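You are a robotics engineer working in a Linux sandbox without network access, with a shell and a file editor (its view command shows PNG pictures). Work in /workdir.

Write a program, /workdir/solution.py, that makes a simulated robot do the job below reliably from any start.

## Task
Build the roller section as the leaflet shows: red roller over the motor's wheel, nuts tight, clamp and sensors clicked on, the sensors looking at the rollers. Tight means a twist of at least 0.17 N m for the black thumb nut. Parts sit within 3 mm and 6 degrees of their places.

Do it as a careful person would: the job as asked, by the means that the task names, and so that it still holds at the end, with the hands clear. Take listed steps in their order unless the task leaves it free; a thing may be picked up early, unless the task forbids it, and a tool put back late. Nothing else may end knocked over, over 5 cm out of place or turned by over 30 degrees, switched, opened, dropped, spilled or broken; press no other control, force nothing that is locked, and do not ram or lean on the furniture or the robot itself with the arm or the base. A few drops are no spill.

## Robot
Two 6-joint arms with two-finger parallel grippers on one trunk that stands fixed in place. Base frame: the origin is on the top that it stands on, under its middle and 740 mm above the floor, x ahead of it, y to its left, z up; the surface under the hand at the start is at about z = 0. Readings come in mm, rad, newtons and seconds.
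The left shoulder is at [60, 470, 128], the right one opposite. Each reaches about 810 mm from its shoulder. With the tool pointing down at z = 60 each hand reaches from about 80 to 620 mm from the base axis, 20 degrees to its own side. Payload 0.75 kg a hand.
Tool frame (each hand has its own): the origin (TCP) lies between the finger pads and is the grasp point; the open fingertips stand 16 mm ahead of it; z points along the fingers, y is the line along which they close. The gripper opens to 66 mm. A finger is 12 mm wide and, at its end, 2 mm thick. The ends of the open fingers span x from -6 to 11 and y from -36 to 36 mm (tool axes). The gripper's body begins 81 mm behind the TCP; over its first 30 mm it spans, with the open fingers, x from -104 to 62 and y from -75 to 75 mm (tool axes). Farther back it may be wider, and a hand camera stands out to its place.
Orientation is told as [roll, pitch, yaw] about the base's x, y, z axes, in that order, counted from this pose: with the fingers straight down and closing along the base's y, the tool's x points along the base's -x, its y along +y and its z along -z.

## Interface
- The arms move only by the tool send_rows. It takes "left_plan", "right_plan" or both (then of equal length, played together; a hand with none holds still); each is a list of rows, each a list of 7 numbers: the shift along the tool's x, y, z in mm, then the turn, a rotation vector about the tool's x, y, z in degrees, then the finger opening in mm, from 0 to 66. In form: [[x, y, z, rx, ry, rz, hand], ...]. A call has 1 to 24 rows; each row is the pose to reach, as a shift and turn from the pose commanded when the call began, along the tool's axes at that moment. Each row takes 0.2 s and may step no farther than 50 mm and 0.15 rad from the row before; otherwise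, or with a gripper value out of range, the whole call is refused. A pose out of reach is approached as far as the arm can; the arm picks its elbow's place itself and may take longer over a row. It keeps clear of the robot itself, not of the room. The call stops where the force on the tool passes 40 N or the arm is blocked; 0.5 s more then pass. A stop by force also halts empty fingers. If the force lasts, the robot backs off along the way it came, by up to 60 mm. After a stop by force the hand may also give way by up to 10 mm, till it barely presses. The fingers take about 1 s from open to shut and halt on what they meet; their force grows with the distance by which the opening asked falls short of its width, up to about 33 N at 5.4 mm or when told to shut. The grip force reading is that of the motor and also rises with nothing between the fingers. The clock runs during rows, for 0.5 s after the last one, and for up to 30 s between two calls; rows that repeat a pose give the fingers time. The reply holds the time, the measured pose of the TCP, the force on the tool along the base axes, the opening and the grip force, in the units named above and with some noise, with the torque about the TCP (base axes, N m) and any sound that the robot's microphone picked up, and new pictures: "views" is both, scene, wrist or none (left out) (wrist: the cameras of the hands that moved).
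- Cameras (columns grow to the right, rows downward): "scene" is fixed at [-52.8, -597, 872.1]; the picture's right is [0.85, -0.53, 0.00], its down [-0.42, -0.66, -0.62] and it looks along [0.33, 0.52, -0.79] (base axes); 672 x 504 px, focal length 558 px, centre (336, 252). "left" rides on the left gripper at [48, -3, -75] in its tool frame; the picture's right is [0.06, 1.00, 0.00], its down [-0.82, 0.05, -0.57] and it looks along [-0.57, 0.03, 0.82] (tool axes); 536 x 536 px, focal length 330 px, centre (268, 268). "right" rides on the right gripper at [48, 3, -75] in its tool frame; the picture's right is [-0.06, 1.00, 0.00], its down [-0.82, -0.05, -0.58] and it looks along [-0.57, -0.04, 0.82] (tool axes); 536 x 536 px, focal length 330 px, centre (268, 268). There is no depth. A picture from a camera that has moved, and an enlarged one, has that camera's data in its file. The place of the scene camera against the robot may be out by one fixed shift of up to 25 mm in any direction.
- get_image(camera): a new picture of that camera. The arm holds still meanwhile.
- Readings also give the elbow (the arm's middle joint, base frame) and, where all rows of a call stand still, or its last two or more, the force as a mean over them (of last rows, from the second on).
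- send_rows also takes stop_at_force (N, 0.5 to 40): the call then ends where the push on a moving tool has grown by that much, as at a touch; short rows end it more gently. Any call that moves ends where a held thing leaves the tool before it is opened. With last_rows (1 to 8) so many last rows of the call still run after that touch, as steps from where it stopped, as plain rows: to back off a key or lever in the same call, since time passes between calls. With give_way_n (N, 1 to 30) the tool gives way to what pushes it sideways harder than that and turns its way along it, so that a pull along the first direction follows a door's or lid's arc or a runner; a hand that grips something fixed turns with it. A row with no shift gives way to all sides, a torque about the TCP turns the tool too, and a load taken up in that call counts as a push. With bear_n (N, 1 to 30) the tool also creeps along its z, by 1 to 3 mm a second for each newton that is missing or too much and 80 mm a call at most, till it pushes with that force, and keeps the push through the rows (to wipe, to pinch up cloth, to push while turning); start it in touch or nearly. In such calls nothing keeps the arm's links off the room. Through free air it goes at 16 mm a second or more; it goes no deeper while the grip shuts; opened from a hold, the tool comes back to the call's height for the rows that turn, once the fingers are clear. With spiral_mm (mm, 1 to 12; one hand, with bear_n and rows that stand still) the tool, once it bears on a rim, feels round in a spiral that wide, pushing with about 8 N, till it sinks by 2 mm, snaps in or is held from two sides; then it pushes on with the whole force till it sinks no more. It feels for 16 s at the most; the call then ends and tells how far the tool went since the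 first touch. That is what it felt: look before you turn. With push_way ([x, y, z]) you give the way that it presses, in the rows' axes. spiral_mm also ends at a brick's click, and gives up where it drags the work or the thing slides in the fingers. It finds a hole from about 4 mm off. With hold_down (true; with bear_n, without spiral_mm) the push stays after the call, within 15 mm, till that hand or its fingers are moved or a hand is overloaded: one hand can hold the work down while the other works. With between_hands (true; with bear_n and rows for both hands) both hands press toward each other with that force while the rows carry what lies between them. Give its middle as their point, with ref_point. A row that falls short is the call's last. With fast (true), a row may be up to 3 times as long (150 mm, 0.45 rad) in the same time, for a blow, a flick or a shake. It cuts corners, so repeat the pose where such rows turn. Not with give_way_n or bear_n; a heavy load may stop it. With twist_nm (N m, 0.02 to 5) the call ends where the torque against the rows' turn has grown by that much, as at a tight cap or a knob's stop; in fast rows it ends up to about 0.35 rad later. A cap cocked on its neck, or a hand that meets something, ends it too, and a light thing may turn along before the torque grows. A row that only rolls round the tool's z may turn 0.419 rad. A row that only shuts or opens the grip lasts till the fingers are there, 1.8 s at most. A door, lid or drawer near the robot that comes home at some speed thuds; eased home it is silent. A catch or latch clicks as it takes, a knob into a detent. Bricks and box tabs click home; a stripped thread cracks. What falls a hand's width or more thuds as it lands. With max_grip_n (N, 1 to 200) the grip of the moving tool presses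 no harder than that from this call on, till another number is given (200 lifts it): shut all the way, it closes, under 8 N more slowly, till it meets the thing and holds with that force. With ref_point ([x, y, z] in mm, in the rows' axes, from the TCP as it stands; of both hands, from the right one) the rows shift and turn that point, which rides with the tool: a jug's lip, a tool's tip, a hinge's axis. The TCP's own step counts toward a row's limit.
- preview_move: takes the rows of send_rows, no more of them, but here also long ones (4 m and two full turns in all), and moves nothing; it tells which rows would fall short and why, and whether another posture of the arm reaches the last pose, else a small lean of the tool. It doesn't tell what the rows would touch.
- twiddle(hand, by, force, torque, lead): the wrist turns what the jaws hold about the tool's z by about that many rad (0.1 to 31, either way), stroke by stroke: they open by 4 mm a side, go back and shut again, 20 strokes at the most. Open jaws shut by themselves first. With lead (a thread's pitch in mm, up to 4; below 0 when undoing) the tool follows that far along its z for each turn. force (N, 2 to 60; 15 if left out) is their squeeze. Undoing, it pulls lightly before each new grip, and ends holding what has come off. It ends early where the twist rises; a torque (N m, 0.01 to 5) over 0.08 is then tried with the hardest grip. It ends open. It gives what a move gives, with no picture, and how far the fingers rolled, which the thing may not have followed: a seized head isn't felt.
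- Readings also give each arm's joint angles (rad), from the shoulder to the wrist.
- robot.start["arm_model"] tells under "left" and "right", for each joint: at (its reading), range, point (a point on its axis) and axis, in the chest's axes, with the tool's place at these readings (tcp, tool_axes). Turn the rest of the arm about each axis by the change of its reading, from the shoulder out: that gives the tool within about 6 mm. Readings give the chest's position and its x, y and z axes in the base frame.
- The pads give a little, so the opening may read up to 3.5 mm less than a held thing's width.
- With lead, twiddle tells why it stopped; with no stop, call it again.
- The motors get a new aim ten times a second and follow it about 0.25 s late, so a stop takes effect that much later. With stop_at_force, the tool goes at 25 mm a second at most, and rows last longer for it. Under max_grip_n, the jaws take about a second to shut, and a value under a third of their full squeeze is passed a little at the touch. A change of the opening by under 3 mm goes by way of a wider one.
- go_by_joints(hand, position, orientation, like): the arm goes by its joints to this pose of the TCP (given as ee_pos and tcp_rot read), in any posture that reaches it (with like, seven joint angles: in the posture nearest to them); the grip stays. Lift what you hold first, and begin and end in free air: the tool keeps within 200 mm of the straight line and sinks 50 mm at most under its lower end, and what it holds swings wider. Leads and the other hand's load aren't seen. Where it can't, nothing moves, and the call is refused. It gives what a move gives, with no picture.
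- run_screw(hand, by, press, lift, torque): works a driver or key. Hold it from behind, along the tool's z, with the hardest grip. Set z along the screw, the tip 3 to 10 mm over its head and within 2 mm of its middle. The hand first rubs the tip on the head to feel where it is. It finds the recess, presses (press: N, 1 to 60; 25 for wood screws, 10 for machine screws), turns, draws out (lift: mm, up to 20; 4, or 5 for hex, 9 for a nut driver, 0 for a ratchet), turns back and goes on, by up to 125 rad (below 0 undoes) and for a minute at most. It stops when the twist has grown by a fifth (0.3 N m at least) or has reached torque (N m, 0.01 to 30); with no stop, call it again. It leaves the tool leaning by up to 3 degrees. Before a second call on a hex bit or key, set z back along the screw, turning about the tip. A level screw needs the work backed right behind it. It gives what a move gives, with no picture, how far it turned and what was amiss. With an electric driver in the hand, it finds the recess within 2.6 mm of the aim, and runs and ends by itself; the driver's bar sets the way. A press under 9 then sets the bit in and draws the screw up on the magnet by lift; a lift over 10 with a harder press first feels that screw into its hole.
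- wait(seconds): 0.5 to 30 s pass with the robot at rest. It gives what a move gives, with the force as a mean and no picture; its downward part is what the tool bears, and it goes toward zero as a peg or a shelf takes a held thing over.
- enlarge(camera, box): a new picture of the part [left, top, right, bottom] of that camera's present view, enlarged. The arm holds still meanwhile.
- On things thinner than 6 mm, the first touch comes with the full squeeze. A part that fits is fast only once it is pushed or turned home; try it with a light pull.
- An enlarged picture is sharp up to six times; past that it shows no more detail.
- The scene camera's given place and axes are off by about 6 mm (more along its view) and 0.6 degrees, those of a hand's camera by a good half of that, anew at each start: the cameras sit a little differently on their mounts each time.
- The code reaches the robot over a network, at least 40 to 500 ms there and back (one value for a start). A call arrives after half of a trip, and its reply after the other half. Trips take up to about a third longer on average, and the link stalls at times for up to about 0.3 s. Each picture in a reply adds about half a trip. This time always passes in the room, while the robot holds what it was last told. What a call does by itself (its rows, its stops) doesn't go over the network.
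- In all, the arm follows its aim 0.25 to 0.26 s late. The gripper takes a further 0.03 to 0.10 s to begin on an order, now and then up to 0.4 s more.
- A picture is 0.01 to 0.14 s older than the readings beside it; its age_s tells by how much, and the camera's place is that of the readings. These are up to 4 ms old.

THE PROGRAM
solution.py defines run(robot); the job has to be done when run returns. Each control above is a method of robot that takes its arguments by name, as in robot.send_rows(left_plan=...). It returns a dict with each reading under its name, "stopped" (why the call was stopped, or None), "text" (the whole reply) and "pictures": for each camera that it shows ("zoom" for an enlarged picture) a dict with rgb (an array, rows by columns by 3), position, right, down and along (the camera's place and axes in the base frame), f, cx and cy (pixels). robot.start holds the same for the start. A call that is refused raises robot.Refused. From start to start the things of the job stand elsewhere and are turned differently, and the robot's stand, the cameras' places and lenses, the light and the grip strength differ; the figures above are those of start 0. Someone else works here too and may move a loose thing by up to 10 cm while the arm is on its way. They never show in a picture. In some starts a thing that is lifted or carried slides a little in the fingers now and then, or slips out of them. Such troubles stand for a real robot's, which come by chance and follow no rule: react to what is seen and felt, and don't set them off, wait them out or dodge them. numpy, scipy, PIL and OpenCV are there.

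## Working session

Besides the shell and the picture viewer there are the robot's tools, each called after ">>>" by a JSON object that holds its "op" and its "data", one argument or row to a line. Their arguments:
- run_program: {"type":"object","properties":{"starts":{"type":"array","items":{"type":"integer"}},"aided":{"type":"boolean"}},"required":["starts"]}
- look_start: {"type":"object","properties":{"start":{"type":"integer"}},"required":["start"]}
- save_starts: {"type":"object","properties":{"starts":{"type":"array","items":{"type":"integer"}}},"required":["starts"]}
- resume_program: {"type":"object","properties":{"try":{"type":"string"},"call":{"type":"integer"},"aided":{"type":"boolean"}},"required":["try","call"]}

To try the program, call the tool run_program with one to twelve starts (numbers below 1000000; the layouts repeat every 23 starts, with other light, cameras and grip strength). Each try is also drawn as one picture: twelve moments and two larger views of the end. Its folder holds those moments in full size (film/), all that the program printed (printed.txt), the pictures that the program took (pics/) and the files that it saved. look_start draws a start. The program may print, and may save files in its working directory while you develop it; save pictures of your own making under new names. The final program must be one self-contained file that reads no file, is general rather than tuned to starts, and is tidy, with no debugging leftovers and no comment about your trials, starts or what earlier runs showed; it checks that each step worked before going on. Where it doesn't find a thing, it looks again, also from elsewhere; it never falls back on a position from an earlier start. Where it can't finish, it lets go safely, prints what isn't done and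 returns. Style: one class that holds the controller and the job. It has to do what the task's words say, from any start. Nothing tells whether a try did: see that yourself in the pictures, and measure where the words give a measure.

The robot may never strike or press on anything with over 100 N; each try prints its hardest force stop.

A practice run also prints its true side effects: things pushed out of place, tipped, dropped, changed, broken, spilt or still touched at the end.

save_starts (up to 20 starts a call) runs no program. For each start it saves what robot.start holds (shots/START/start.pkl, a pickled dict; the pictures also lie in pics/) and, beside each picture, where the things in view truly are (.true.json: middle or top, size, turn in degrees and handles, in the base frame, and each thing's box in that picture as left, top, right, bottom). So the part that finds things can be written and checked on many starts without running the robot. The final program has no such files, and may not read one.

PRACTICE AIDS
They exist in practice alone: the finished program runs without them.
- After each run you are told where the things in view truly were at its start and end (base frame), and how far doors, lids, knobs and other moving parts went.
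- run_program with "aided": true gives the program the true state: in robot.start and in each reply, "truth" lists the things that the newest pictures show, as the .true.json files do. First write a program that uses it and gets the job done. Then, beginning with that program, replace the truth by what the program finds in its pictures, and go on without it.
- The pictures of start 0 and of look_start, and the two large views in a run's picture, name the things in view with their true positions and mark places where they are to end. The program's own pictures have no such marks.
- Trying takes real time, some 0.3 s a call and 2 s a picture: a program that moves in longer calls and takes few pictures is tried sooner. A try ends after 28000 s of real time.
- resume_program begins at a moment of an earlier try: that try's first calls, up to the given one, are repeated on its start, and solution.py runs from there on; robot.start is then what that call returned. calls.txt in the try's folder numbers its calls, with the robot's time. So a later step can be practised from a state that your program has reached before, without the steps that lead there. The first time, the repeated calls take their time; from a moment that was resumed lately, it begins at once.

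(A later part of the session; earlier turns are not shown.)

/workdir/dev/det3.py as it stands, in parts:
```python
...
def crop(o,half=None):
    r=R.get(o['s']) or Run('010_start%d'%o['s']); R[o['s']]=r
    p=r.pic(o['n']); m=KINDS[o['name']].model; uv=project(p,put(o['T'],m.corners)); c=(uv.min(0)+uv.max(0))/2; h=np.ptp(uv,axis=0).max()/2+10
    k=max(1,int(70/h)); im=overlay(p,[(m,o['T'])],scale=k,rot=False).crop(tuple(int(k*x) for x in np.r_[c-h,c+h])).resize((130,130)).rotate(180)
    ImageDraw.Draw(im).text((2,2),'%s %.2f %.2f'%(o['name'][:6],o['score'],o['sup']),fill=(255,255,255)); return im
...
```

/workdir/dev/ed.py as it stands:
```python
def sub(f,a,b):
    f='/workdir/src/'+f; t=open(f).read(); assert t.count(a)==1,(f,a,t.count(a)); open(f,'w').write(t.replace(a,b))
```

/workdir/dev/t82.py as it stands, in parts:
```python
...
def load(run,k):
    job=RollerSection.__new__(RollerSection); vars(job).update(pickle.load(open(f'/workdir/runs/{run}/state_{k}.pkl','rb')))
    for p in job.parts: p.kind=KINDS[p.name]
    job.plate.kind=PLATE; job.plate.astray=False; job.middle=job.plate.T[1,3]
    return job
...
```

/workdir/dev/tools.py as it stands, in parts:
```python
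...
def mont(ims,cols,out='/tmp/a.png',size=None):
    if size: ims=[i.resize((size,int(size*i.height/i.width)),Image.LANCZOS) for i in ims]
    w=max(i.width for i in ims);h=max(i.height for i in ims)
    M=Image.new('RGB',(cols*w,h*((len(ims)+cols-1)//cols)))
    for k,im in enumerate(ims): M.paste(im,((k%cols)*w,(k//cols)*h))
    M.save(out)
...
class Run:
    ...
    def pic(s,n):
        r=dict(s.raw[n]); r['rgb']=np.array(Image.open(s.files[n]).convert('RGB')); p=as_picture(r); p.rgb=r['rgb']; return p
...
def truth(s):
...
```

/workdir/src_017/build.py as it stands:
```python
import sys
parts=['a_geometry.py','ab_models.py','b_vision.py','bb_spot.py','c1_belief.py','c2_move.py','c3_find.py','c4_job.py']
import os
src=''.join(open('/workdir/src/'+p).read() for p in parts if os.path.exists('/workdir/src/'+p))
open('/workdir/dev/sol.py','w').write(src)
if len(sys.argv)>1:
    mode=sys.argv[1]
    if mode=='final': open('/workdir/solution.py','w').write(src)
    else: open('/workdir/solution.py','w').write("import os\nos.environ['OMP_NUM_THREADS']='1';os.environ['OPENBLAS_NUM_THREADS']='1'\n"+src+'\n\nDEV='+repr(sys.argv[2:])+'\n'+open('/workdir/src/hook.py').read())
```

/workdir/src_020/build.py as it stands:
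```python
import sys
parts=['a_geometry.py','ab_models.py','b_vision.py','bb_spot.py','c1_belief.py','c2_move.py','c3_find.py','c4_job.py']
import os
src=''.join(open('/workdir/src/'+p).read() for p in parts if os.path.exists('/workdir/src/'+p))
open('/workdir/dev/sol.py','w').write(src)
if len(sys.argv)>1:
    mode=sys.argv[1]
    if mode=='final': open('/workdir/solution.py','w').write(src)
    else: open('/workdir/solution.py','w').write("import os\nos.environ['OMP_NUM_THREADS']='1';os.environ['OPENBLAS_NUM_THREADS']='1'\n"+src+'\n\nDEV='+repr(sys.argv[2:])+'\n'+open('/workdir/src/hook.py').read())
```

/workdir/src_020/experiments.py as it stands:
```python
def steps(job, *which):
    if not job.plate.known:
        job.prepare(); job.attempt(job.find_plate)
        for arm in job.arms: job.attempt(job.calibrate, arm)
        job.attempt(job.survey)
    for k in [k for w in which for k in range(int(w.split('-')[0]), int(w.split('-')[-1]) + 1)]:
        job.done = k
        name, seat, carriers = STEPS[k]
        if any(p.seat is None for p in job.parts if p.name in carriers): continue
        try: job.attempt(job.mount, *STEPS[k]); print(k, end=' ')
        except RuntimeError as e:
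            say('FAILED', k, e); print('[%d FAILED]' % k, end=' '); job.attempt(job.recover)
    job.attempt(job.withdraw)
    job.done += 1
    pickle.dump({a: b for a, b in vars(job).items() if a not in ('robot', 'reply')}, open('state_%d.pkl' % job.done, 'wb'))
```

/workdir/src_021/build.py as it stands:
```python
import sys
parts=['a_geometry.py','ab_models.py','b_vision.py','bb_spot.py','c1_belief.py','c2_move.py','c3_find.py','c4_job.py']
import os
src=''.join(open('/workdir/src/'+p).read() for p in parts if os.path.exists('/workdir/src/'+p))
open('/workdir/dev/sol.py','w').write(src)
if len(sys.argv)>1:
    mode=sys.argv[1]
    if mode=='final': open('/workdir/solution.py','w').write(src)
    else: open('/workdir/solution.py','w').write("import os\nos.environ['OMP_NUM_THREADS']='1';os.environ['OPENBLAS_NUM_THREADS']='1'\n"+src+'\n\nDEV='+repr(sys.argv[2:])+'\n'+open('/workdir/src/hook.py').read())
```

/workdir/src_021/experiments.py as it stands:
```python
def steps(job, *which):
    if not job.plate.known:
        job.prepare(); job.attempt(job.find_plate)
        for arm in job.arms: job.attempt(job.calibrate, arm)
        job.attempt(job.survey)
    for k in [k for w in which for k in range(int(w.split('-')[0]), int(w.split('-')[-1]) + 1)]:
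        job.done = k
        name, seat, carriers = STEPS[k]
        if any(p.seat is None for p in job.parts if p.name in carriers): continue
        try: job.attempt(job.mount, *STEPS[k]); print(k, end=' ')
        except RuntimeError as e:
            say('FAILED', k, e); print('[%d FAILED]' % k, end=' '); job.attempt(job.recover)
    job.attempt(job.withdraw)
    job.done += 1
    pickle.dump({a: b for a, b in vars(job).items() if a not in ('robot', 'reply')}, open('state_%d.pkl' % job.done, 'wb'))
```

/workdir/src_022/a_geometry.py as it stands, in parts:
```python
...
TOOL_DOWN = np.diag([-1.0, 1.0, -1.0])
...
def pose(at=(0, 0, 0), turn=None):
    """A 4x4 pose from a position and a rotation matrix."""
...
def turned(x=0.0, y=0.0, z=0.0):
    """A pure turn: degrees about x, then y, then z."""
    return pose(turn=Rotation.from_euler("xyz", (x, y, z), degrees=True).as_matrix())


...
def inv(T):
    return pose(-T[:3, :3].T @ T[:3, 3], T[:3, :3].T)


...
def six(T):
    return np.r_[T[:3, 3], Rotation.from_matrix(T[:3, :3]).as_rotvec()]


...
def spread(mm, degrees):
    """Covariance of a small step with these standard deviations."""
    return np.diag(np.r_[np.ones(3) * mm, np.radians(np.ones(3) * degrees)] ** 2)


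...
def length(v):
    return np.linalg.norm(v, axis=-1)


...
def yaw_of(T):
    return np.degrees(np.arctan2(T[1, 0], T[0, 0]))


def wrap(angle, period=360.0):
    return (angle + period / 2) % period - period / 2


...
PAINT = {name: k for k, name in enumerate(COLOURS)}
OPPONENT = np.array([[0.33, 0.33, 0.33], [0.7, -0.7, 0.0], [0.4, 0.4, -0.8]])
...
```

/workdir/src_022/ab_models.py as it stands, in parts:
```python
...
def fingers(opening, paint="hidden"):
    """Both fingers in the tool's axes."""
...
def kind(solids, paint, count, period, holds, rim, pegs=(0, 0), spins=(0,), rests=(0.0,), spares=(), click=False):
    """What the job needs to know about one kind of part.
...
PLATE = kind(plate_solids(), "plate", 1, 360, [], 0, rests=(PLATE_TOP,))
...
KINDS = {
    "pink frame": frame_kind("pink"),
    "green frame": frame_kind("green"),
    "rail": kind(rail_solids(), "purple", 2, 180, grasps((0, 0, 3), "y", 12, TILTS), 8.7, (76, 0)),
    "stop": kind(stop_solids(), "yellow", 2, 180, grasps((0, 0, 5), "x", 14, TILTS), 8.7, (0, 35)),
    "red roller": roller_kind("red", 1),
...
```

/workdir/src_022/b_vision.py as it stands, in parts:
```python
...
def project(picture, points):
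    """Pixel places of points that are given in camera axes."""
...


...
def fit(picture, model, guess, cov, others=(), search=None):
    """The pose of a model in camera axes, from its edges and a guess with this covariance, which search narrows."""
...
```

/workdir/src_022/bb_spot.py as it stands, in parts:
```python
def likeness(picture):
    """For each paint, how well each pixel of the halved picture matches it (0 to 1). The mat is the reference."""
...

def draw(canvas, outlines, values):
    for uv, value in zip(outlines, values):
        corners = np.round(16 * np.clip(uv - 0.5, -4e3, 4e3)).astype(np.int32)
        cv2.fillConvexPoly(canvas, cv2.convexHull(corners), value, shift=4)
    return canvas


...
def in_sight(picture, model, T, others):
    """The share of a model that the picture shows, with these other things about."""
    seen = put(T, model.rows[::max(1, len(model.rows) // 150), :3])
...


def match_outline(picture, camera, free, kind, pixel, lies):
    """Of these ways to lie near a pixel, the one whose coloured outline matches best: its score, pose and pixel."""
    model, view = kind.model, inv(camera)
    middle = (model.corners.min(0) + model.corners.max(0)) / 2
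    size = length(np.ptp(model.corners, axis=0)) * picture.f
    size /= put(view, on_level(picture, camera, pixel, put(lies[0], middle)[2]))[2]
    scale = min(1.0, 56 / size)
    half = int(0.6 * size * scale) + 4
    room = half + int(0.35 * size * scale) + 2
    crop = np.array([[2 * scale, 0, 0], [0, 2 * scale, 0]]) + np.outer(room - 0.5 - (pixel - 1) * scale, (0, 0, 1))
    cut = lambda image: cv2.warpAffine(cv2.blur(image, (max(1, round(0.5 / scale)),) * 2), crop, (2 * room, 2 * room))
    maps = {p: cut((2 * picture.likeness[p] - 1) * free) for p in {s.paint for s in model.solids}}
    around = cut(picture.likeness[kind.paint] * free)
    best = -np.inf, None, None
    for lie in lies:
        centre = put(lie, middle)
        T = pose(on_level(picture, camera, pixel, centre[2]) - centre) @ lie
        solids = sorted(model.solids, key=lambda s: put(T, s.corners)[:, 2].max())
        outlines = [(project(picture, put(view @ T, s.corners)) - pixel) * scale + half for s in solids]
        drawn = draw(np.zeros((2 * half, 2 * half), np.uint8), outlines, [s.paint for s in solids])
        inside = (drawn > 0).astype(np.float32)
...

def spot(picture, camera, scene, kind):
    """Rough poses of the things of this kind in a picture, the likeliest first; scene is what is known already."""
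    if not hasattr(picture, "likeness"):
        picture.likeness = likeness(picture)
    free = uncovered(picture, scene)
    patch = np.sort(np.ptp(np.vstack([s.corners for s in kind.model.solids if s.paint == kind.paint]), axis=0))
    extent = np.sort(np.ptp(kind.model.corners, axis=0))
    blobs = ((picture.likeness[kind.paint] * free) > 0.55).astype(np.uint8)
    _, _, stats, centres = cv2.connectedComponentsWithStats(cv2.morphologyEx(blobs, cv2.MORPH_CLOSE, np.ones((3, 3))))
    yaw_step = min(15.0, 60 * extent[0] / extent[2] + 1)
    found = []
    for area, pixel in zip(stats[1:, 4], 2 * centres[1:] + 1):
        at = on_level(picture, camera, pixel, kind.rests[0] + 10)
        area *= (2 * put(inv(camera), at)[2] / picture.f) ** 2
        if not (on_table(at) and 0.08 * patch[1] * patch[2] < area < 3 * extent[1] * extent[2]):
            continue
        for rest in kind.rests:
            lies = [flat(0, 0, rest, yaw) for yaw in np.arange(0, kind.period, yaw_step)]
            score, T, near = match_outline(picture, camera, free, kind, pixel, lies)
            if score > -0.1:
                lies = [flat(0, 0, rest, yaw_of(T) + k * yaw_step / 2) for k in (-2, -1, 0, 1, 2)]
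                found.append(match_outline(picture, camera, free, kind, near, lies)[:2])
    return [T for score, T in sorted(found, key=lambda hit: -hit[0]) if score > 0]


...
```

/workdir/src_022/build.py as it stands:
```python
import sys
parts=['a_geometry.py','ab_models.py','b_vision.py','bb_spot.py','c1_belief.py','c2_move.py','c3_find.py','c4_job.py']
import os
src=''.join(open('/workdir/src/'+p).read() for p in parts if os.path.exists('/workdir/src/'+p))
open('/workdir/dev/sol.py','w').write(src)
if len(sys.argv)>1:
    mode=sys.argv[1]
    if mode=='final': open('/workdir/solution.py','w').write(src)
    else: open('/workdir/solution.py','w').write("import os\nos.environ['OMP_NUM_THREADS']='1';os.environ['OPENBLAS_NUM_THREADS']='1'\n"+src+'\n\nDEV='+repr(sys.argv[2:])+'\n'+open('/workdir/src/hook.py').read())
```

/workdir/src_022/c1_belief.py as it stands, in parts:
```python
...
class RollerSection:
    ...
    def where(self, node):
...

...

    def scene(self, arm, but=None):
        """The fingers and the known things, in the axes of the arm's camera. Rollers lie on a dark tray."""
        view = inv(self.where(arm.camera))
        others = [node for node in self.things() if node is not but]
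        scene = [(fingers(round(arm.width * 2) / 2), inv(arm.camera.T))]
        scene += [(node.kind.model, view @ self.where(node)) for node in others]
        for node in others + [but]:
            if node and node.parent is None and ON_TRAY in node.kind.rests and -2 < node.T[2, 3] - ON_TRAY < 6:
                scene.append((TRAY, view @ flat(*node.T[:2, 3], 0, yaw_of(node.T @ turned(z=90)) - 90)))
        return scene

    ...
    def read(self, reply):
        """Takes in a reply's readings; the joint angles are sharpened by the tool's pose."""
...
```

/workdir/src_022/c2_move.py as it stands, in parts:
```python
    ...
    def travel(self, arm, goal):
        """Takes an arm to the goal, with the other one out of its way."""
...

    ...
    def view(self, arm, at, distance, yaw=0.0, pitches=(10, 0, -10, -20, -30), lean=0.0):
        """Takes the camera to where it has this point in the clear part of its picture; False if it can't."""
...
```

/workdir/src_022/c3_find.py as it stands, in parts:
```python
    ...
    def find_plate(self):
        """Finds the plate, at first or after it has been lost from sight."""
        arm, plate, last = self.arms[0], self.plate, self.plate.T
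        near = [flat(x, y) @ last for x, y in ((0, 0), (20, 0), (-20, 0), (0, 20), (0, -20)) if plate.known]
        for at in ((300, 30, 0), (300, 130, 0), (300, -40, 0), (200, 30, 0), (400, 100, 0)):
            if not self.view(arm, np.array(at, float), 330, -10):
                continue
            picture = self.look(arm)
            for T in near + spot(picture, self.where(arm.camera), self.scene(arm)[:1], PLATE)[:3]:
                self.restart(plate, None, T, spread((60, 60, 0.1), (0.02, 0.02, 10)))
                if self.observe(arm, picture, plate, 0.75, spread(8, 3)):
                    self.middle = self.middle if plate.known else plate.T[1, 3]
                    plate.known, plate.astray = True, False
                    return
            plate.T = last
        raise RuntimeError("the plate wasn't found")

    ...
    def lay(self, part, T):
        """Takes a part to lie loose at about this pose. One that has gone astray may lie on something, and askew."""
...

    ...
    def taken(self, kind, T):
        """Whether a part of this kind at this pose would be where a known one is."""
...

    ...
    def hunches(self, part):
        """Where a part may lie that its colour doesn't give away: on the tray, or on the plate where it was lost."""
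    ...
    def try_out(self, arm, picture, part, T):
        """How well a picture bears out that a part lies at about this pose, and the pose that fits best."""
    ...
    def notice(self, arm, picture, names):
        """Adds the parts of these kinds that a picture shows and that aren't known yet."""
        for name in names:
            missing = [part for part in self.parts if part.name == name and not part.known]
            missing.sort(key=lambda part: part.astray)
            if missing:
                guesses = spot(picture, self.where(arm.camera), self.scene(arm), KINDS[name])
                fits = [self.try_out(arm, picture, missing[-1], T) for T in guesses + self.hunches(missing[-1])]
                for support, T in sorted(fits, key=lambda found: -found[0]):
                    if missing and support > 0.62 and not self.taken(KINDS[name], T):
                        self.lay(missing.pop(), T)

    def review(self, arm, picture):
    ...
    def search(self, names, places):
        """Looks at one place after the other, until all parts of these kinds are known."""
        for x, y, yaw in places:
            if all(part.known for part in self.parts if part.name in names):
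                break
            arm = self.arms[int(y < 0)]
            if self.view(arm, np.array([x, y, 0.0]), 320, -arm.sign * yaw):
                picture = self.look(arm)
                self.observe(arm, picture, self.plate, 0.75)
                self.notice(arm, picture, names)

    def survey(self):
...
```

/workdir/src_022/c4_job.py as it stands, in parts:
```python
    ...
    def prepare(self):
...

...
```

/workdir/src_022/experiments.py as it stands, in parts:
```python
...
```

```bash
cd /workdir/dev; cat > t87.py <<'E'
"""recall of spot on survey pictures"""
from tools import *
import re
from multiprocessing import Pool
def cases(name):
    r=Run(name); s=int(name.split('start')[1]); t=open(r.dir+'/dev.txt').read()
    a=int(re.search(r'#(\d+) \S+ \S+ survey',t).group(1)); b=int(re.search(r'==== step 0 \w+ call (\d+)',t).group(1))
    st=pickle.load(open(r.dir+'/state_0.pkl','rb'))
    things=[(p.name,p.T) for p in st['parts'] if p.known]
    for n,T in truth(s):
        if not any(m==n and length((T-U)[:2,3])<25 for m,U in things) and sum(m==n for m,U in things)<KINDS[n].count: things.append((n,T))
    out=[]
    for n in sorted(r.files):
        ms=[m for m in r.meas if m['n'][0]==n]
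        if a<n<=b and ms:
            m=ms[-1]; out.append((name,n,m['camera'],m['mount'],m['width'],m['plate'],things))
    return out
def ev(c):
    name,n,cam,mount,width,plate,things=c
    r=RUNS.setdefault(name,None) or Run(name); RUNS.clear(); RUNS[name]=r
    p=r.pic(n); view=inv(cam); base=[(fingers(round(width*2)/2),inv(mount)),(PLATE.model,view@plate)]
    res=[]
    for kn,k in KINDS.items():
        mine=[T for m,T in things if m==kn]
        oth=[(KINDS[m].model,view@T) for m,T in things]
        vis=[T for T in mine if (view@T)[2,3]<420 and in_sight(p,k.model,view@T,base+[o for o in oth if length((o[1]-view@T)[:3,3])>1])>0.9]
        if not vis: continue
        t0=time.process_time(); hits=spot(p,cam,base,k); dt=time.process_time()-t0
        for T in vis:
            ok=any(length((H-T)[:2,3])<12 and abs(wrap(yaw_of(H)-yaw_of(T),min(k.period,180) if kn!='sensor' else 90))<16 for H in hits)
            res.append((name,n,kn,ok,len(hits),dt,T[:2,3].round(),(536-project(p,(view@T)[:3,3])).round()))
    return res
RUNS={}
if __name__=='__main__':
    if not os.path.exists('/tmp/survey.pkl'):
        names=[os.path.basename(d) for d in sorted(glob.glob('/workdir/runs/02[0-2]_*'))]
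        pickle.dump([c for n in names for c in cases(n)],open('/tmp/survey.pkl','wb'))
    C=pickle.load(open('/tmp/survey.pkl','rb'))
    with Pool(2) as P: R=[x for r in P.map(ev,C,chunksize=10) for x in r]
    pickle.dump(R,open('/tmp/recall.pkl','wb'))
    for kn in KINDS:
        x=[r for r in R if r[2]==kn]; print(kn,len(x),'recall %.2f'%np.mean([r[3] for r in x]),'hits %.1f'%np.mean([r[4] for r in x]),'t %.2f'%np.mean([r[5] for r in x]))
E
time python t87.py
```

```text
pink frame 79 recall 1.00 hits 1.4 t 0.48
green frame 48 recall 1.00 hits 1.6 t 0.52
rail 113 recall 0.85 hits 3.2 t 0.88
stop 187 recall 1.00 hits 1.4 t 0.27
red roller 81 recall 1.00 hits 3.7 t 0.71
clamp 47 recall 0.96 hits 1.6 t 0.16
sensor 161 recall 0.86 hits 5.4 t 1.41
motor 59 recall 1.00 hits 3.7 t 2.08
steel roller 349 recall 0.47 hits 6.2 t 0.60
nut 487 recall 0.78 hits 3.1 t 0.14
real	6m52.112s
user	12m53.057s
sys	0m8.675s
```

```bash
cd /workdir/dev; cat > t88.py <<'E'
from tools import *
import random
R=pickle.load(open('/tmp/recall.pkl','rb')); random.seed(1)
ims=[]; runs={}
for kn,N in (('rail',12),('sensor',12),('nut',24),('steel roller',24)):
    x=[r for r in R if r[2]==kn and not r[3]]
    from collections import Counter
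    print(kn,Counter(r[0][-2:] for r in x).most_common(8))
    for r in random.sample(x,min(N,len(x))):
        run=runs.get(r[0]) or Run(r[0]); runs[r[0]]=run
        u,v=r[7]; h=110 if kn=='rail' else 45
        im=Image.open(run.files[r[1]]).convert('RGB').rotate(180).crop((u-h,v-h,u+h,v+h)).resize((130,130),Image.BICUBIC)
        ImageDraw.Draw(im).text((2,2),r[0][-2:]+' %d'%r[1],fill=(255,255,0)); ims.append(im)
mont(ims,12)
E
python t88.py
```

```text
rail [('64', 4), ('87', 2), ('32', 1), ('35', 1), ('36', 1), ('56', 1), ('61', 1), ('63', 1)]
sensor [('35', 4), ('32', 2), ('34', 2), ('55', 2), ('66', 2), ('43', 1), ('54', 1), ('58', 1)]
nut [('55', 10), ('43', 7), ('35', 6), ('89', 6), ('66', 5), ('58', 4), ('61', 4), ('83', 4)]
steel roller [('89', 14), ('83', 10), ('43', 9), ('61', 9), ('66', 9), ('90', 9), ('26', 8), ('31', 8)]
```

View /tmp/a.png

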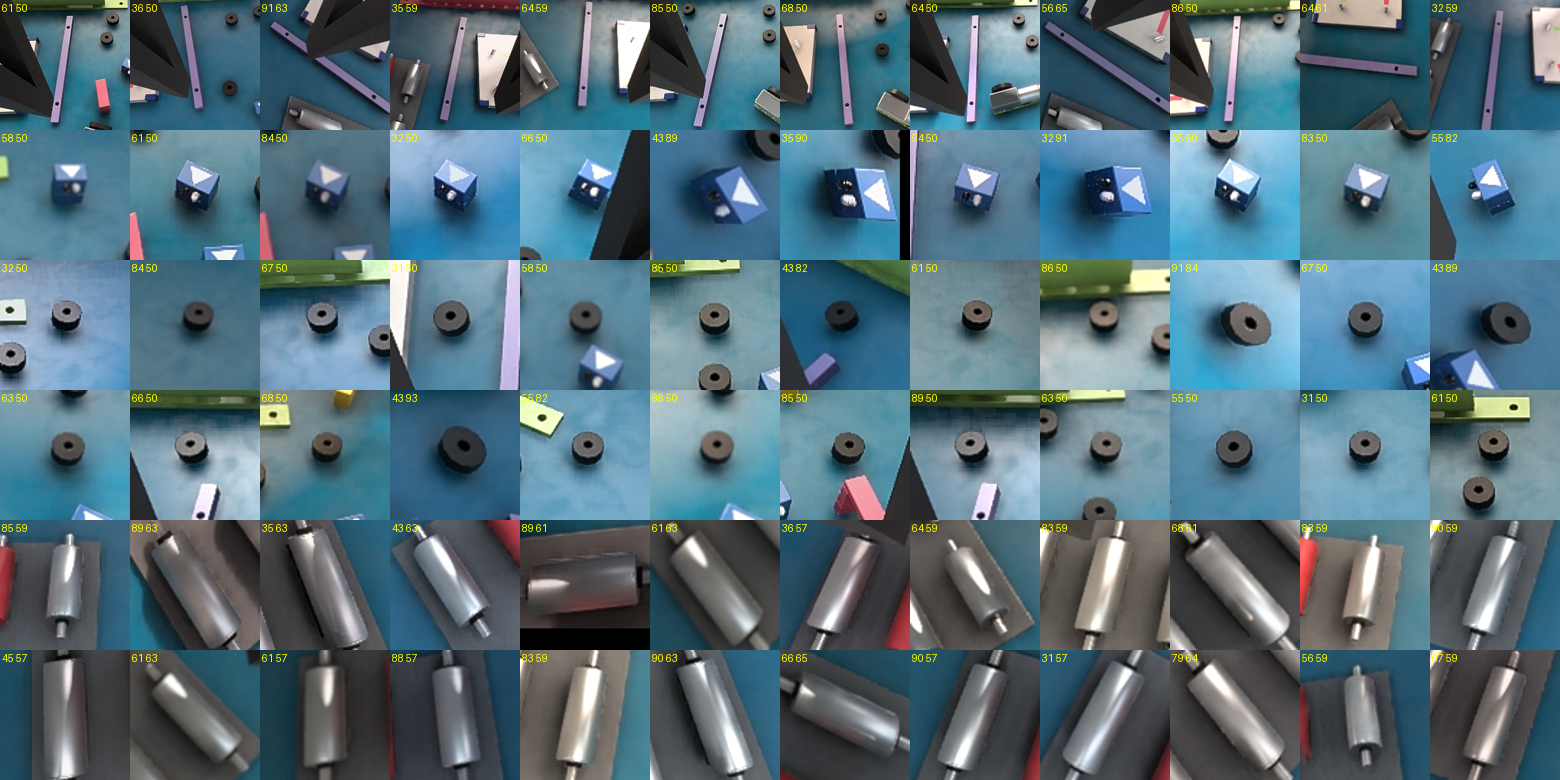

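```bash
cd /workdir/dev; cat ed.py; cat > /tmp/e1.py <<'E'
from ed import sub
sub('bb_spot.py','''def draw(canvas, outlines, values):''','''def oddness(picture):
    """In place of the likeness, for parts whose colour is washed out: how much each pixel stands out from the mat."""
    half = cv2.resize(picture.soft, None, fx=0.5, fy=0.5, interpolation=cv2.INTER_AREA)
    off = np.log((half + 12) / (cv2.medianBlur(half.astype(np.uint8), 61) + 12.0)) @ OPPONENT.T
    return [1 - np.exp(-length(off / (0.35, 0.18, 0.18)) ** 2).astype(np.float32)] * len(PAINT)


def draw(canvas, outlines, values):''')
sub('bb_spot.py','def match_outline(picture, camera, free, kind, pixel, lies):','def match_outline(picture, camera, alike, free, kind, pixel, lies):')
sub('bb_spot.py','cut((2 * picture.likeness[p] - 1) * free)','cut((2 * alike[p] - 1) * free)')
sub('bb_spot.py','around = cut(picture.likeness[kind.paint] * free)','around = cut(alike[kind.paint] * free)')
sub('bb_spot.py','def spot(picture, camera, scene, kind):','def spot(picture, camera, alike, scene, kind):')
sub('bb_spot.py','''    if not hasattr(picture, "likeness"):
        picture.likeness = likeness(picture)
''','')
sub('bb_spot.py','((picture.likeness[kind.paint] * free) > 0.55)','((alike[kind.paint] * free) > 0.55)')
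sub('bb_spot.py','match_outline(picture, camera, free, kind, pixel, lies)\n            if','match_outline(picture, camera, alike, free, kind, pixel, lies)\n            if')
sub('bb_spot.py','match_outline(picture, camera, free, kind, near, lies)','match_outline(picture, camera, alike, free, kind, near, lies)')
E
PYTHONPATH=/workdir/dev python /tmp/e1.py; cd ../src; python build.py; cd ../dev; cat > t89.py <<'E'
from tools import *
from multiprocessing import Pool
C={(c[0],c[1]):c for c in pickle.load(open('/tmp/survey.pkl','rb'))}
R=[r for r in pickle.load(open('/tmp/recall.pkl','rb')) if not r[3] and r[2]!='steel roller']
def ev(x):
    name,n,cam,mount,width,plate,things=C[x[0],x[1]]; kn=x[2]; k=KINDS[kn]
    p=Run(name).pic(n); view=inv(cam); base=[(fingers(round(width*2)/2),inv(mount)),(PLATE.model,view@plate)]
    T=min((T for m,T in things if m==kn),key=lambda T:length(T[:2,3]-x[6]))
    base+=[(KINDS[m].model,view@U) for m,U in things if U is not T]
    t0=time.process_time(); hits=spot(p,cam,oddness(p),base,k); dt=time.process_time()-t0
    sup=[]
    for H in hits:
        cov=spread((*np.hypot(4,np.ptp(k.model.corners,axis=0)[:2]/20),1),(0.3,0.3,5))
        f=fit(p,k.model,view@H,cov,base); sup.append((f.support*(f.count>8),length(((cam@f.T)-T)[:2,3])))
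    return kn,max([s for s,d in sup if d<12],default=0),max([s for s,d in sup if d>=12],default=0),len(hits),dt,name,n
with Pool(2) as P: O=P.map(ev,R[::1])
for kn in KINDS:
    x=np.array([o[1:5] for o in O if o[0]==kn])
    if len(x): print(kn,len(x),'found',np.mean(x[:,0]>.62).round(2),'any',np.mean(x[:,0]>0).round(2),'false max',np.sort(x[:,1])[-3:],'hits',x[:,2].mean().round(1),'t',x[:,3].mean().round(2))
print([o for o in O if o[0]=='clamp'])
E
time python t89.py
```

```text
def sub(f,a,b):
    f='/workdir/src/'+f; t=open(f).read(); assert t.count(a)==1,(f,a,t.count(a)); open(f,'w').write(t.replace(a,b))
rail 17 found 0.41 any 0.53 false max [0.89 0.89 0.95] hits 11.3 t 2.34
clamp 2 found 1.0 any 1.0 false max [0.25 0.29] hits 11.0 t 1.04
sensor 22 found 0.14 any 0.73 false max [0.44 0.44 0.45] hits 14.9 t 5.56
nut 107 found 0.73 any 0.73 false max [0.89 0.89 0.89] hits 10.2 t 0.45
[('clamp', np.float64(0.9255466404859156), np.float64(0.25207591662444306), 9, 0.7715316180000116, '022_start91', 48), ('clamp', np.float64(0.938521663863451), np.float64(0.288423042667462), 13, 1.3025859679999883, '022_start91', 77)]
real	2m49.813s
user	5m22.170s
sys	0m1.627s
```

```bash
cd /workdir/dev; cat > /tmp/e2.py <<'E'
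from ed import sub
sub('c3_find.py','''            for T in near + spot(picture, self.where(arm.camera), self.scene(arm)[:1], PLATE)[:3]:''','''            for T in near + spot(picture, self.where(arm.camera), likeness(picture), self.scene(arm)[:1], PLATE)[:3]:''')
sub('c3_find.py','''        """Adds the parts of these kinds that a picture shows and that aren't known yet."""
        for name in names:
            missing = [part for part in self.parts if part.name == name and not part.known]
            missing.sort(key=lambda part: part.astray)
            if missing:
                guesses = spot(picture, self.where(arm.camera), self.scene(arm), KINDS[name])
                fits = [self.try_out(arm, picture, missing[-1], T) for T in guesses + self.hunches(missing[-1])]
                for support, T in sorted(fits, key=lambda found: -found[0]):
                    if missing and support > 0.62 and not self.taken(KINDS[name], T):
                        self.lay(missing.pop(), T)
''','''        """Adds the parts of these kinds that a picture shows and that aren't known yet; for one kind it looks harder."""
        alike = functools.cache(lambda sense: sense(picture))
        for name, sense in itertools.product(names, (likeness, oddness) if len(names) == 1 else (likeness,)):
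            missing = sorted(self.missing([name]), key=lambda part: part.astray)
            if missing:
                guesses = spot(picture, self.where(arm.camera), alike(sense), self.scene(arm), KINDS[name])
                guesses += self.hunches(missing[-1]) if sense is likeness else []
                fits = [self.try_out(arm, picture, missing[-1], T) for T in guesses]
                for support, T in sorted(fits, key=lambda found: -found[0]):
                    if missing and support > 0.62 and not self.taken(KINDS[name], T):
                        self.lay(missing.pop(), T)
''')
sub('c3_find.py','''            if all(part.known for part in self.parts if part.name in names):
                break''','''            if not self.missing(names):
                break''')
sub('c1_belief.py','''    def scene(self, arm, but=None):''','''    def missing(self, names):
        return [part for part in self.parts if part.name in names and not part.known]

    def scene(self, arm, but=None):''')
E
PYTHONPATH=/workdir/dev python /tmp/e2.py; cat t72.py t74.py; grep -n "short\|didn't get" ../runs/022_start86/dev.txt | cut -c1-330 | head -30;  grep -n "short\|didn't get" ../runs/022_start83/dev.txt | cut -c1-330 | head
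```

```text
from tools import *
import re
# reconstruct commanded poses for every row; list failures
out=[]
for d in sorted(glob.glob('/workdir/runs/0[12][0-9]*')):
    if not os.path.exists(d+'/log.pkl'): continue
    try: log=pickle.load(open(d+'/log.pkl','rb'))
    except Exception as e: print(d,e); continue
    if 'calls' not in log or 'chains' not in log: continue
    aim={'left':None,'right':None}
    for n,name,k,rep in log['calls']:
        if name=='go_by_joints':
            aim[k['hand']]=pose(k['position'],Rotation.from_euler('xyz',k['orientation']).as_matrix()@TOOL_DOWN)
            if rep.get('stopped'): aim[k['hand']]=None
        elif name=='send_rows':
            for side in aim:
                rows=k.get(side+'_plan')
                if rows is None or aim[side] is None: continue
                P=[aim[side]@step(np.r_[r[:3],np.radians(r[3:6])]) for r in rows]
                text=rep.get('text',''); bad={}
                for m in re.finditer(r"row (\d+): ([^;]*); short by ([\d.]+) mm and ([\d.]+) rad",text): bad[int(m[1])]=(m[2],float(m[3]),float(m[4]))
                m=re.search(r'stopped in row (\d+).*?: (.*?);',rep.get('stopped') or '')
                if m: bad[int(m[1])]=(m[2],-1,-1)
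                ch=log['chains'][side]
                for i,T in enumerate(P):
                    if length(T[:2,3]-ch['point'][0][:2])<260 or i+1 in bad:
                        out.append(dict(run=d[-11:],n=n,row=i+1,rows=len(P),side=side,T=T,opening=rows[i][6],width=rep[side+'_width'],bad=bad.get(i+1),foot=ch['point'][0]*(1,1,0),q=np.array(rep[side+'_joint angles'])[JOINTS],end=readT(rep,side),chain=ch))
                    if i+1 in bad: break
                aim[side]=None if bad else P[-1]
                if rep.get('stopped'): aim[side]=readT(rep,side)
pickle.dump(out,open('/tmp/rows.pkl','wb'))
def gap(T,opening,foot):
    roots=[(x,s*(13+opening/2),-36.5) for x in (-12.5,12.5) for s in (-1,1)]
    p=put(T,roots)-foot
    return np.hypot(length(p[:,:2]),np.maximum(p[:,2]-55,0)).min()-127
for r in out:
    if r['bad'] and 'body' in r['bad'][0]:
        T=r['T']; print(r['run'],r['n'],r['row'],r['rows'],r['side'][0],T[:3,3]-r['foot'],np.degrees(between(pose(turn=TOOL_DOWN),T)[3:]).round(),r['opening'],r['width'],r['bad'][1:],'gap %.1f'%gap(T,max(r['opening'],r['width']),r['foot']),r['q'])
ok=[(gap(r['T'],r['opening'],r['foot']),r['run'],r['n']) for r in out if not r['bad']]
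print(len(ok),sorted(ok)[:10])
from tools import *
from scipy.optimize import minimize
R=pickle.load(open('/tmp/rows.pkl','rb'))
R=[r for r in R if length((r['T'][:3,3]-r['foot'])[:2])<190 and r['T'][2,3]<130 and (not r['bad'] or 'body' in r['bad'][0])]
T=np.array([r['T'] for r in R]); T[:,:3,3]-=np.array([r['foot'] for r in R]); op=np.array([r['opening'] for r in R]); bad=np.array([bool(r['bad']) for r in R])
print(len(R),bad.sum())
def gaps(p):
    R0,H0,m,y1,x1,xc,ytip=p
    t=np.linspace(0,1,12)
    out=np.full(len(T),1e9)
    for s in (-1,1):
        for e in (-1,1):
            P=np.zeros((len(T),len(t),3)); P[...,0]=3+t*xc+e*(5+t*x1); P[...,1]=s*(op[:,None]/2+ytip+t*y1); P[...,2]=16-66*t
            W=np.einsum('nij,nkj->nki',T[:,:3,:3],P)+T[:,None,:3,3]
            out=np.minimum(out,np.hypot(np.maximum(length(W[...,:2])-R0,0),np.maximum(W[...,2]-H0,0)).min(1))
    return out-m
def loss(p):
    g=gaps(p); return np.logaddexp(0,g[bad]/0.5).sum()+np.logaddexp(0,-g[~bad]/0.5).sum()*0.3+1e-3*((p-p0)**2).sum()
p0=np.array([100,55,30,20,15,-3,2.])
res=minimize(loss,p0,method='Nelder-Mead',options=dict(maxfev=2500)); res=minimize(loss,res.x,method='Nelder-Mead',options=dict(maxfev=2500)); print(res.x,res.fun)
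g=gaps(res.x); print(g[bad]); i=np.argsort(g+1e3*bad)[:25]; print([(round(float(g[k]),1),R[k]['run'][-2:],R[k]['n']) for k in i])
497:  !! insert: the left arm didn't get there: stopped in row 8 (left hand): the held thing left the tool; the commanded pose is now the measured one
498:  !!! mount RuntimeError the left arm didn't get there: stopped in row 8 (left hand): the held thing left the tool; the commanded pose is now the measured one
1145:   #1431 send_rows: None left hand out of reach, approached as far as the arm can: row 2 (row 2: the arm would meet the robot's body; short by 7.0 mm and 0.0 rad)
1146:  !! fetch: the left arm didn't get there: out of reach
1147:  !!! mount RuntimeError the left arm didn't get there: out of reach
1156:   #1438 send_rows: None left hand out of reach, approached as far as the arm can: row 3 (row 3: the arm would meet the robot's body; short by 5.0 mm and 0.0 rad)
1157:  !! fetch: the left arm didn't get there: out of reach
1158:  !!! mount RuntimeError the left arm didn't get there: out of reach
1168:   #1444 send_rows: None left hand out of reach, approached as far as the arm can: row 4 (row 4: the arm would meet the robot's body; short by 4.0 mm and 0.0 rad)
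1169:  !! fetch: the left arm didn't get there: out of reach
1170:  !!! mount RuntimeError the left arm didn't get there: out of reach
1180:   #1452 send_rows: None left hand out of reach, approached as far as the arm can: row 2 (row 2: the arm would meet the robot's body; short by 9.0 mm and 0.0 rad)
1181:  !! fetch: the left arm didn't get there: out of reach
1182:  !!! mount RuntimeError the left arm didn't get there: out of reach
1191:   #1461 send_rows: None left hand out of reach, approached as far as the arm can: row 2 (row 2: the arm would meet the robot's body; short by 11.0 mm and 0.0 rad)
1192:  !! fetch: the left arm didn't get there: out of reach
1193:  !!! mount RuntimeError the left arm didn't get there: out of reach
1202:   #1470 send_rows: None left hand out of reach, approached as far as the arm can: row 1 (row 1: the arm would meet the robot's body; short by 3.0 mm and 0.0 rad)
1203:  !! fetch: the left arm didn't get there: out of reach
1204:  !!! mount RuntimeError the left arm didn't get there: out of reach
1215:   #1479 send_rows: None left hand out of reach, approached as far as the arm can: row 1 (row 1: the arm would meet the robot's body; short by 4.0 mm and 0.0 rad)
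1216:  !! fetch: the left arm didn't get there: out of reach
1217:  !!! mount RuntimeError the left arm didn't get there: out of reach
163:   #120 send_rows: None right hand out of reach, approached as far as the arm can: row 2 (row 2: the arm would meet the robot's body; short by 4.0 mm and 0.0 rad)
164:  !! fetch: the right arm didn't get there: out of reach
165:  !!! mount RuntimeError the right arm didn't get there: out of reach
174:   #129 send_rows: None right hand out of reach, approached as far as the arm can: row 2 (row 2: the arm would meet the robot's body; short by 6.0 mm and 0.0 rad)
175:  !! fetch: the right arm didn't get there: out of reach
176:  !!! mount RuntimeError the right arm didn't get there: out of reach
```

```bash
cd /workdir/src; python build.py; cd ../dev; python t72.py | cut -c1-220; python t74.py; sed -n 1135,1160p ../runs/022_start86/dev.txt | cut -c1-200
```

```text
017_start13 277 1 7 r [130.75  79.88  79.84] [-0.  1. 91.] 56.0 55.8 (10.0, 0.017) gap 1.4 [ 0.57 -0.58  2.59 -0.02  1.15 -1.02]
/017_start8 179 14 18 r [138.41  24.05  89.75] [-0.  2. 78.] 66.0 65.9 (-1, -1) gap -8.0 [ 0.22 -0.63  2.55 -0.02  1.24 -1.04]
/017_start8 180 4 8 r [138.46  23.8   89.62] [-0.  2. 78.] 66.0 65.9 (7.0, 0.017) gap -8.1 [ 0.21 -0.65  2.57 -0.02  1.23 -1.12]
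020_start33 232 4 7 r [ 65.77 123.56  35.52] [ 2. -1. 58.] 56.0 55.9 (6.0, 0.0) gap 4.1 [ 1.05 -0.58  2.76  0.03  0.93  0.01]
020_start33 239 3 6 r [ 64.73 123.73  35.64] [ 3. -1. 58.] 56.0 56.0 (6.0, 0.0) gap 3.5 [ 1.05 -0.58  2.75  0.03  0.94  0.01]
020_start33 246 4 7 r [ 65.42 123.32  35.78] [ 3. -1. 58.] 56.0 56.0 (6.0, 0.0) gap 3.6 [ 1.05 -0.58  2.75  0.03  0.94  0.01]
020_start33 253 4 7 r [ 65.25 123.83  36.09] [ 3. -1. 58.] 56.0 55.9 (5.0, 0.0) gap 3.7 [ 1.05 -0.57  2.75  0.03  0.93  0.02]
020_start33 260 3 6 r [ 64.96 123.71  35.74] [ 2. -1. 58.] 56.0 56.0 (6.0, 0.0) gap 3.6 [ 1.04 -0.58  2.75  0.03  0.94  0.  ]
021_start55 159 3 4 r [153.91  43.67  40.63] [-28.  27.  86.] 56.0 54.5 (3.0, 0.0) gap 0.4 [ 0.79 -0.08  2.52 -0.45  1.21 -0.51]
021_start55 170 1 4 r [155.47  39.21  41.65] [-28. -28. -86.] 56.0 54.8 (4.0, 0.017) gap 0.5 [ 0.78 -0.11  2.52 -0.46  1.21  2.63]
021_start63 104 20 20 r [121.26  90.08  86.61] [-25.  28.  84.] 66.0 65.9 (-1, -1) gap 19.3 [ 0.98 -0.21  2.39 -0.26  1.5  -0.44]
021_start63 110 2 7 r [124.37  79.52  71.62] [ 1. 26. -3.] 28.0 28.2 (10.0, 0.0) gap 21.2 [ 0.34 -0.28  2.45  0.17  1.38  0.32]
021_start63 114 7 10 r [120.79  84.56  90.2 ] [-29. -25. -90.] 66.0 65.9 (8.0, 0.0) gap 17.2 [ 0.98 -0.23  2.41 -0.27  1.51  2.7 ]
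021_start63 1191 20 20 l [129.09 -83.03  85.  ] [-5. 27. 25.] 66.0 65.3 (10.0, 0.0) gap 12.3 [ 0.21 -0.31  2.44  0.28  1.41  0.56]
021_start63 1194 3 8 l [127.46 -81.65  90.77] [-13.  25.  23.] 66.0 65.3 (9.0, 0.035) gap 7.2 [ 0.14 -0.37  2.47  0.33  1.42  0.45]
021_start65 83 5 8 r [ 42.9  148.16  25.94] [  3.  -1. 115.] 36.0 35.9 (8.0, 0.0) gap -2.8 [ 1.24 -0.48  2.73  0.05  0.87 -0.81]
021_start65 90 4 8 r [ 42.24 148.2   31.23] [  3.  -1. 115.] 36.0 36.1 (10.0, 0.0) gap -2.5 [ 1.24 -0.51  2.71  0.05  0.91 -0.81]
021_start68 1228 1 5 l [125.88 -81.27  86.28] [-4. 28. 13.] 66.0 65.2 (11.0, 0.0) gap 16.1 [ 0.25 -0.29  2.43  0.24  1.45  0.41]
021_start68 1232 14 18 l [119.93 -84.31  84.71] [ -41.    6. -160.] 66.0 65.2 (10.0, 0.0) gap 17.2 [ 0.37 -0.25  2.4   0.17  1.47 -2.56]
021_start68 1236 14 18 l [126.   -81.56  83.17] [-4. 28. 14.] 66.0 65.2 (13.0, 0.0) gap 14.9 [ 0.26 -0.29  2.43  0.24  1.45  0.41]
021_start68 1239 5 9 l [121.48 -83.23  84.41] [ 5. 15. 14.] 66.0 65.2 (11.0, 0.017) gap 11.5 [ 0.5  -0.42  2.47  0.08  1.35  0.72]
021_start68 1243 15 19 l [115.8  -84.51  82.88] [ -23.   20. -162.] 66.0 65.2 (9.0, 0.0) gap 13.0 [ 0.62 -0.35  2.44  0.01  1.41 -2.26]
021_start68 1246 7 11 l [120.8  -82.68  88.55] [ -41.   -6. -161.] 66.0 65.2 (12.0, 0.0) gap 13.5 [ 0.27 -0.32  2.43  0.24  1.46 -2.71]
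021_start68 1250 13 18 l [126.69 -80.8   96.91] [-12.  27.  12.] 66.0 65.2 (4.0, 0.0) gap 16.6 [ 0.15 -0.33  2.45  0.31  1.45  0.25]
022_start83 120 2 6 r [147.5   71.38  38.87] [-11.  11.  79.] 56.0 56.3 (4.0, 0.0) gap 4.9 [ 0.67 -0.3   2.58 -0.2   1.05 -0.6 ]
022_start83 129 2 6 r [145.21  68.04  39.23] [-19. -17. -99.] 56.0 56.3 (6.0, 0.0) gap 5.3 [ 0.74 -0.23  2.54 -0.26  1.15  2.63]
022_start86 1431 2 6 l [137.06 -78.45  28.99] [-3. 12. 25.] 34.0 33.7 (7.0, 0.0) gap 5.2 [ 0.32 -0.31  2.62  0.17  1.01  0.65]
022_start86 1438 3 7 l [133.48 -83.28  52.43] [ -15.  -14. -154.] 34.0 33.7 (5.0, 0.0) gap 3.5 [ 0.24 -0.45  2.63  0.27  1.06 -2.61]
022_start86 1444 4 7 l [127.48 -84.97  42.13] [-13.  25.  23.] 34.0 33.7 (4.0, 0.0) gap 2.9 [ 0.13 -0.24  2.58  0.37  1.17  0.33]
022_start86 1452 2 7 l [132.86 -80.28  35.12] [ -18.   -4. -153.] 34.0 33.7 (9.0, 0.0) gap 3.2 [ 0.33 -0.35  2.61  0.18  1.05 -2.46]
022_start86 1461 2 7 l [137.64 -85.21  36.03] [-0. -1. 26.] 34.0 33.7 (11.0, 0.0) gap 3.5 [ 0.56 -0.47  2.67  0.    0.93  1.01]
022_start86 1470 1 6 l [122.68 -87.83  38.75] [ -37.   -8. -150.] 34.0 33.7 (3.0, 0.0) gap 4.0 [ 0.24 -0.19  2.55  0.31  1.18 -2.63]
022_start86 1479 1 6 l [129.22 -84.85  36.31] [-13.  25.  23.] 34.0 33.7 (4.0, 0.0) gap 3.8 [ 0.13 -0.2   2.58  0.38  1.15  0.31]
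30635 [(np.float64(-5.033187548416393), '/017_start8', 180), (np.float64(-4.848445017253937), '/017_start8', 179), (np.float64(-2.6971881072844184), '021_start65', 97), (np.float64(-2.6971881072844184), '021_start65', 97
5759 33
[ 94.51  52.64  34.1   15.92  20.63 -11.98  -1.65] 98.78678205169338
[-0.21 -8.3  -8.42  0.5  -0.13  0.    0.16  0.04 -0.72 -0.71  0.37  1.27  0.23 -0.88 -0.36 -3.84 -2.57 -1.65 -2.09 -3.51 -3.31 -2.58 -1.88  4.26  3.86 -0.79  4.68  3.44  1.76 -0.78  5.17 -0.73  2.72]
[(-3.8, '65', 97), (-3.8, '65', 97), (-3.8, '65', 97), (-3.5, 't8', 180), (-3.2, 't8', 179), (-2.5, '65', 97), (-2.3, '65', 83), (-1.4, '65', 99), (-1.4, '65', 99), (-1.4, '65', 99), (-1.3, '63', 124), (-1.3, '63', 124), (-1.3, '63', 124), (-1.3, '65', 99), (-1.2, '65', 97), (-1.2, '65', 98), (-1.1, '13', 275), (-1.1, '13', 275), (-1.1, '13', 275), (-0.9, '33', 1212), (-0.9, '33', 1212), (-0.9, '33', 1212), (-0.7, '55', 159), (-0.7, '55', 159), (-0.7, '63', 107)]
#1423 t=2400 cpu=174 inspect left steel roller
   pic [1425] l plate sup 0.91 n 226 move [-0.10 -0.08 0.63 | 0.02 0.01 -0.08] sd [0.13 0.05 0.21 | 0.08 0.08 0.03] 
   pic [1425] l steel roller sup 0.66 n 63 move [-0.29 -0.30 -0.46 | 0.33 0.01 0.02] sd [0.05 0.06 0.35 | 0.50 2.55 0.15] 
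   pic [1425] l steel roller sup 0.61 n 59 move [-0.34 -0.59 -0.13 | -2.43 0.17 -0.09] sd [0.06 0.07 0.49 | 0.60 13.01 0.16] wide
==== step 12 steel roller call 1425
#1425 t=2403 cpu=175 fetch steel roller 
#1425 t=2403 cpu=178 pick left steel roller cost 7.18 [194.45 393.43 24.07 | -3.07 13.76 25.02] w 22 at [174.74 384.17  15.56] aside 0 
   pic [1428] l steel roller sup 0.74 n 87 move [0.18 -0.22 -0.26 | 0.08 -0.00 0.00] sd [0.07 0.05 0.27 | 0.24 0.26 0.13] 
   pic [1428] l steel roller sup 0.74 n 87 move [0.00 0.00 0.00 | 0.06 -0.00 -0.01] sd [0.05 0.04 0.19 | 0.22 0.26 0.09] 
   pic [1430] l steel roller sup 0.75 n 98 move [-0.10 0.34 -0.10 | 0.07 -0.01 -0.03] sd [0.05 0.04 0.16 | 0.21 0.26 0.08] 
   #1431 send_rows: None left hand out of reach, approached as far as the arm can: row 2 (row 2: the arm would meet the robot's body; short by 7.0 mm and 0.0 rad)
  !! fetch: the left arm didn't get there: out of reach
  !!! mount RuntimeError the left arm didn't get there: out of reach
#1431 t=2419 cpu=179 recover
#1431 t=2419 cpu=179 start_afresh left 25
==== again 12 steel roller call 1433
#1433 t=2422 cpu=179 fetch steel roller 
#1433 t=2422 cpu=180 relays  
#1433 t=2422 cpu=192 pick left steel roller cost 11.01 [188.54 392.01 25.23 | -16.34 -14.96 -154.52] w 22 at [174.7  383.99  15.33] aside 4.5 
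   pic [1437] l steel roller sup 0.76 n 74 move [0.28 -0.40 0.39 | -0.07 0.00 0.27] sd [0.07 0.20 0.42 | 0.24 0.26 0.13] 
   pic [1437] l steel roller sup 0.76 n 76 move [-0.02 -0.03 -0.03 | 0.02 -0.00 -0.03] sd [0.05 0.16 0.33 | 0.21 0.26 0.09] 
   #1438 send_rows: None left hand out of reach, approached as far as the arm can: row 3 (row 3: the arm would meet the robot's body; short by 5.0 mm and 0.0 rad)
  !! fetch: the left arm didn't get there: out of reach
  !!! mount RuntimeError the left arm didn't get there: out of reach
#1438 t=2449 cpu=193 recover
#1438 t=2449 cpu=193 start_afresh left 25
```

```bash
cd /workdir/src; cat >> experiments.py <<'E'


def zone(job):
    job.prepare()
    rng = np.random.default_rng(1); out = []
    for arm in job.arms:
        job.travel(arm, pose(arm.foot + (190, -130 * arm.sign, 170), TOOL_DOWN))
        for k in range(330):
            th = np.radians(rng.uniform(-95, 15)) * arm.sign
            yaw = np.degrees(th) + rng.uniform(-100, 100)
            lean, spin = (0, 0) if k < 120 else (rng.uniform(-30, 30), rng.uniform(-20, 20) * (k % 2))
            z, op = (25, 34) if k < 60 else (rng.uniform(15, 100), rng.uniform(20, 66))
            R = (turned(z=yaw) @ turned(spin, lean))[:3, :3] @ TOOL_DOWN
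            at = lambda r, h: pose(arm.foot + (r * np.cos(th), r * np.sin(th), h), R)
            poses = [at(230, 150), at(230, z)] + [at(r, z) for r in np.linspace(200, 116, 22)]
            rows = [(six(inv(arm.aim) @ T) * np.r_[1, 1, 1, [180 / np.pi] * 3]).round(5).tolist() + [float(op)] for T in poses]
            try: text = job.robot._r.preview_move(**{arm.side + '_plan': rows})['text']
            except job.robot.Refused as e: text = 'REFUSED ' + str(e)
            if k < 3: print(text[:700])
            out.append(dict(side=arm.side, poses=poses, op=op, text=text, foot=arm.foot, width=arm.width))
    pickle.dump(out, open('zone.pkl', 'wb'))
E
python build.py dev zone
```

```text
(no output)
```

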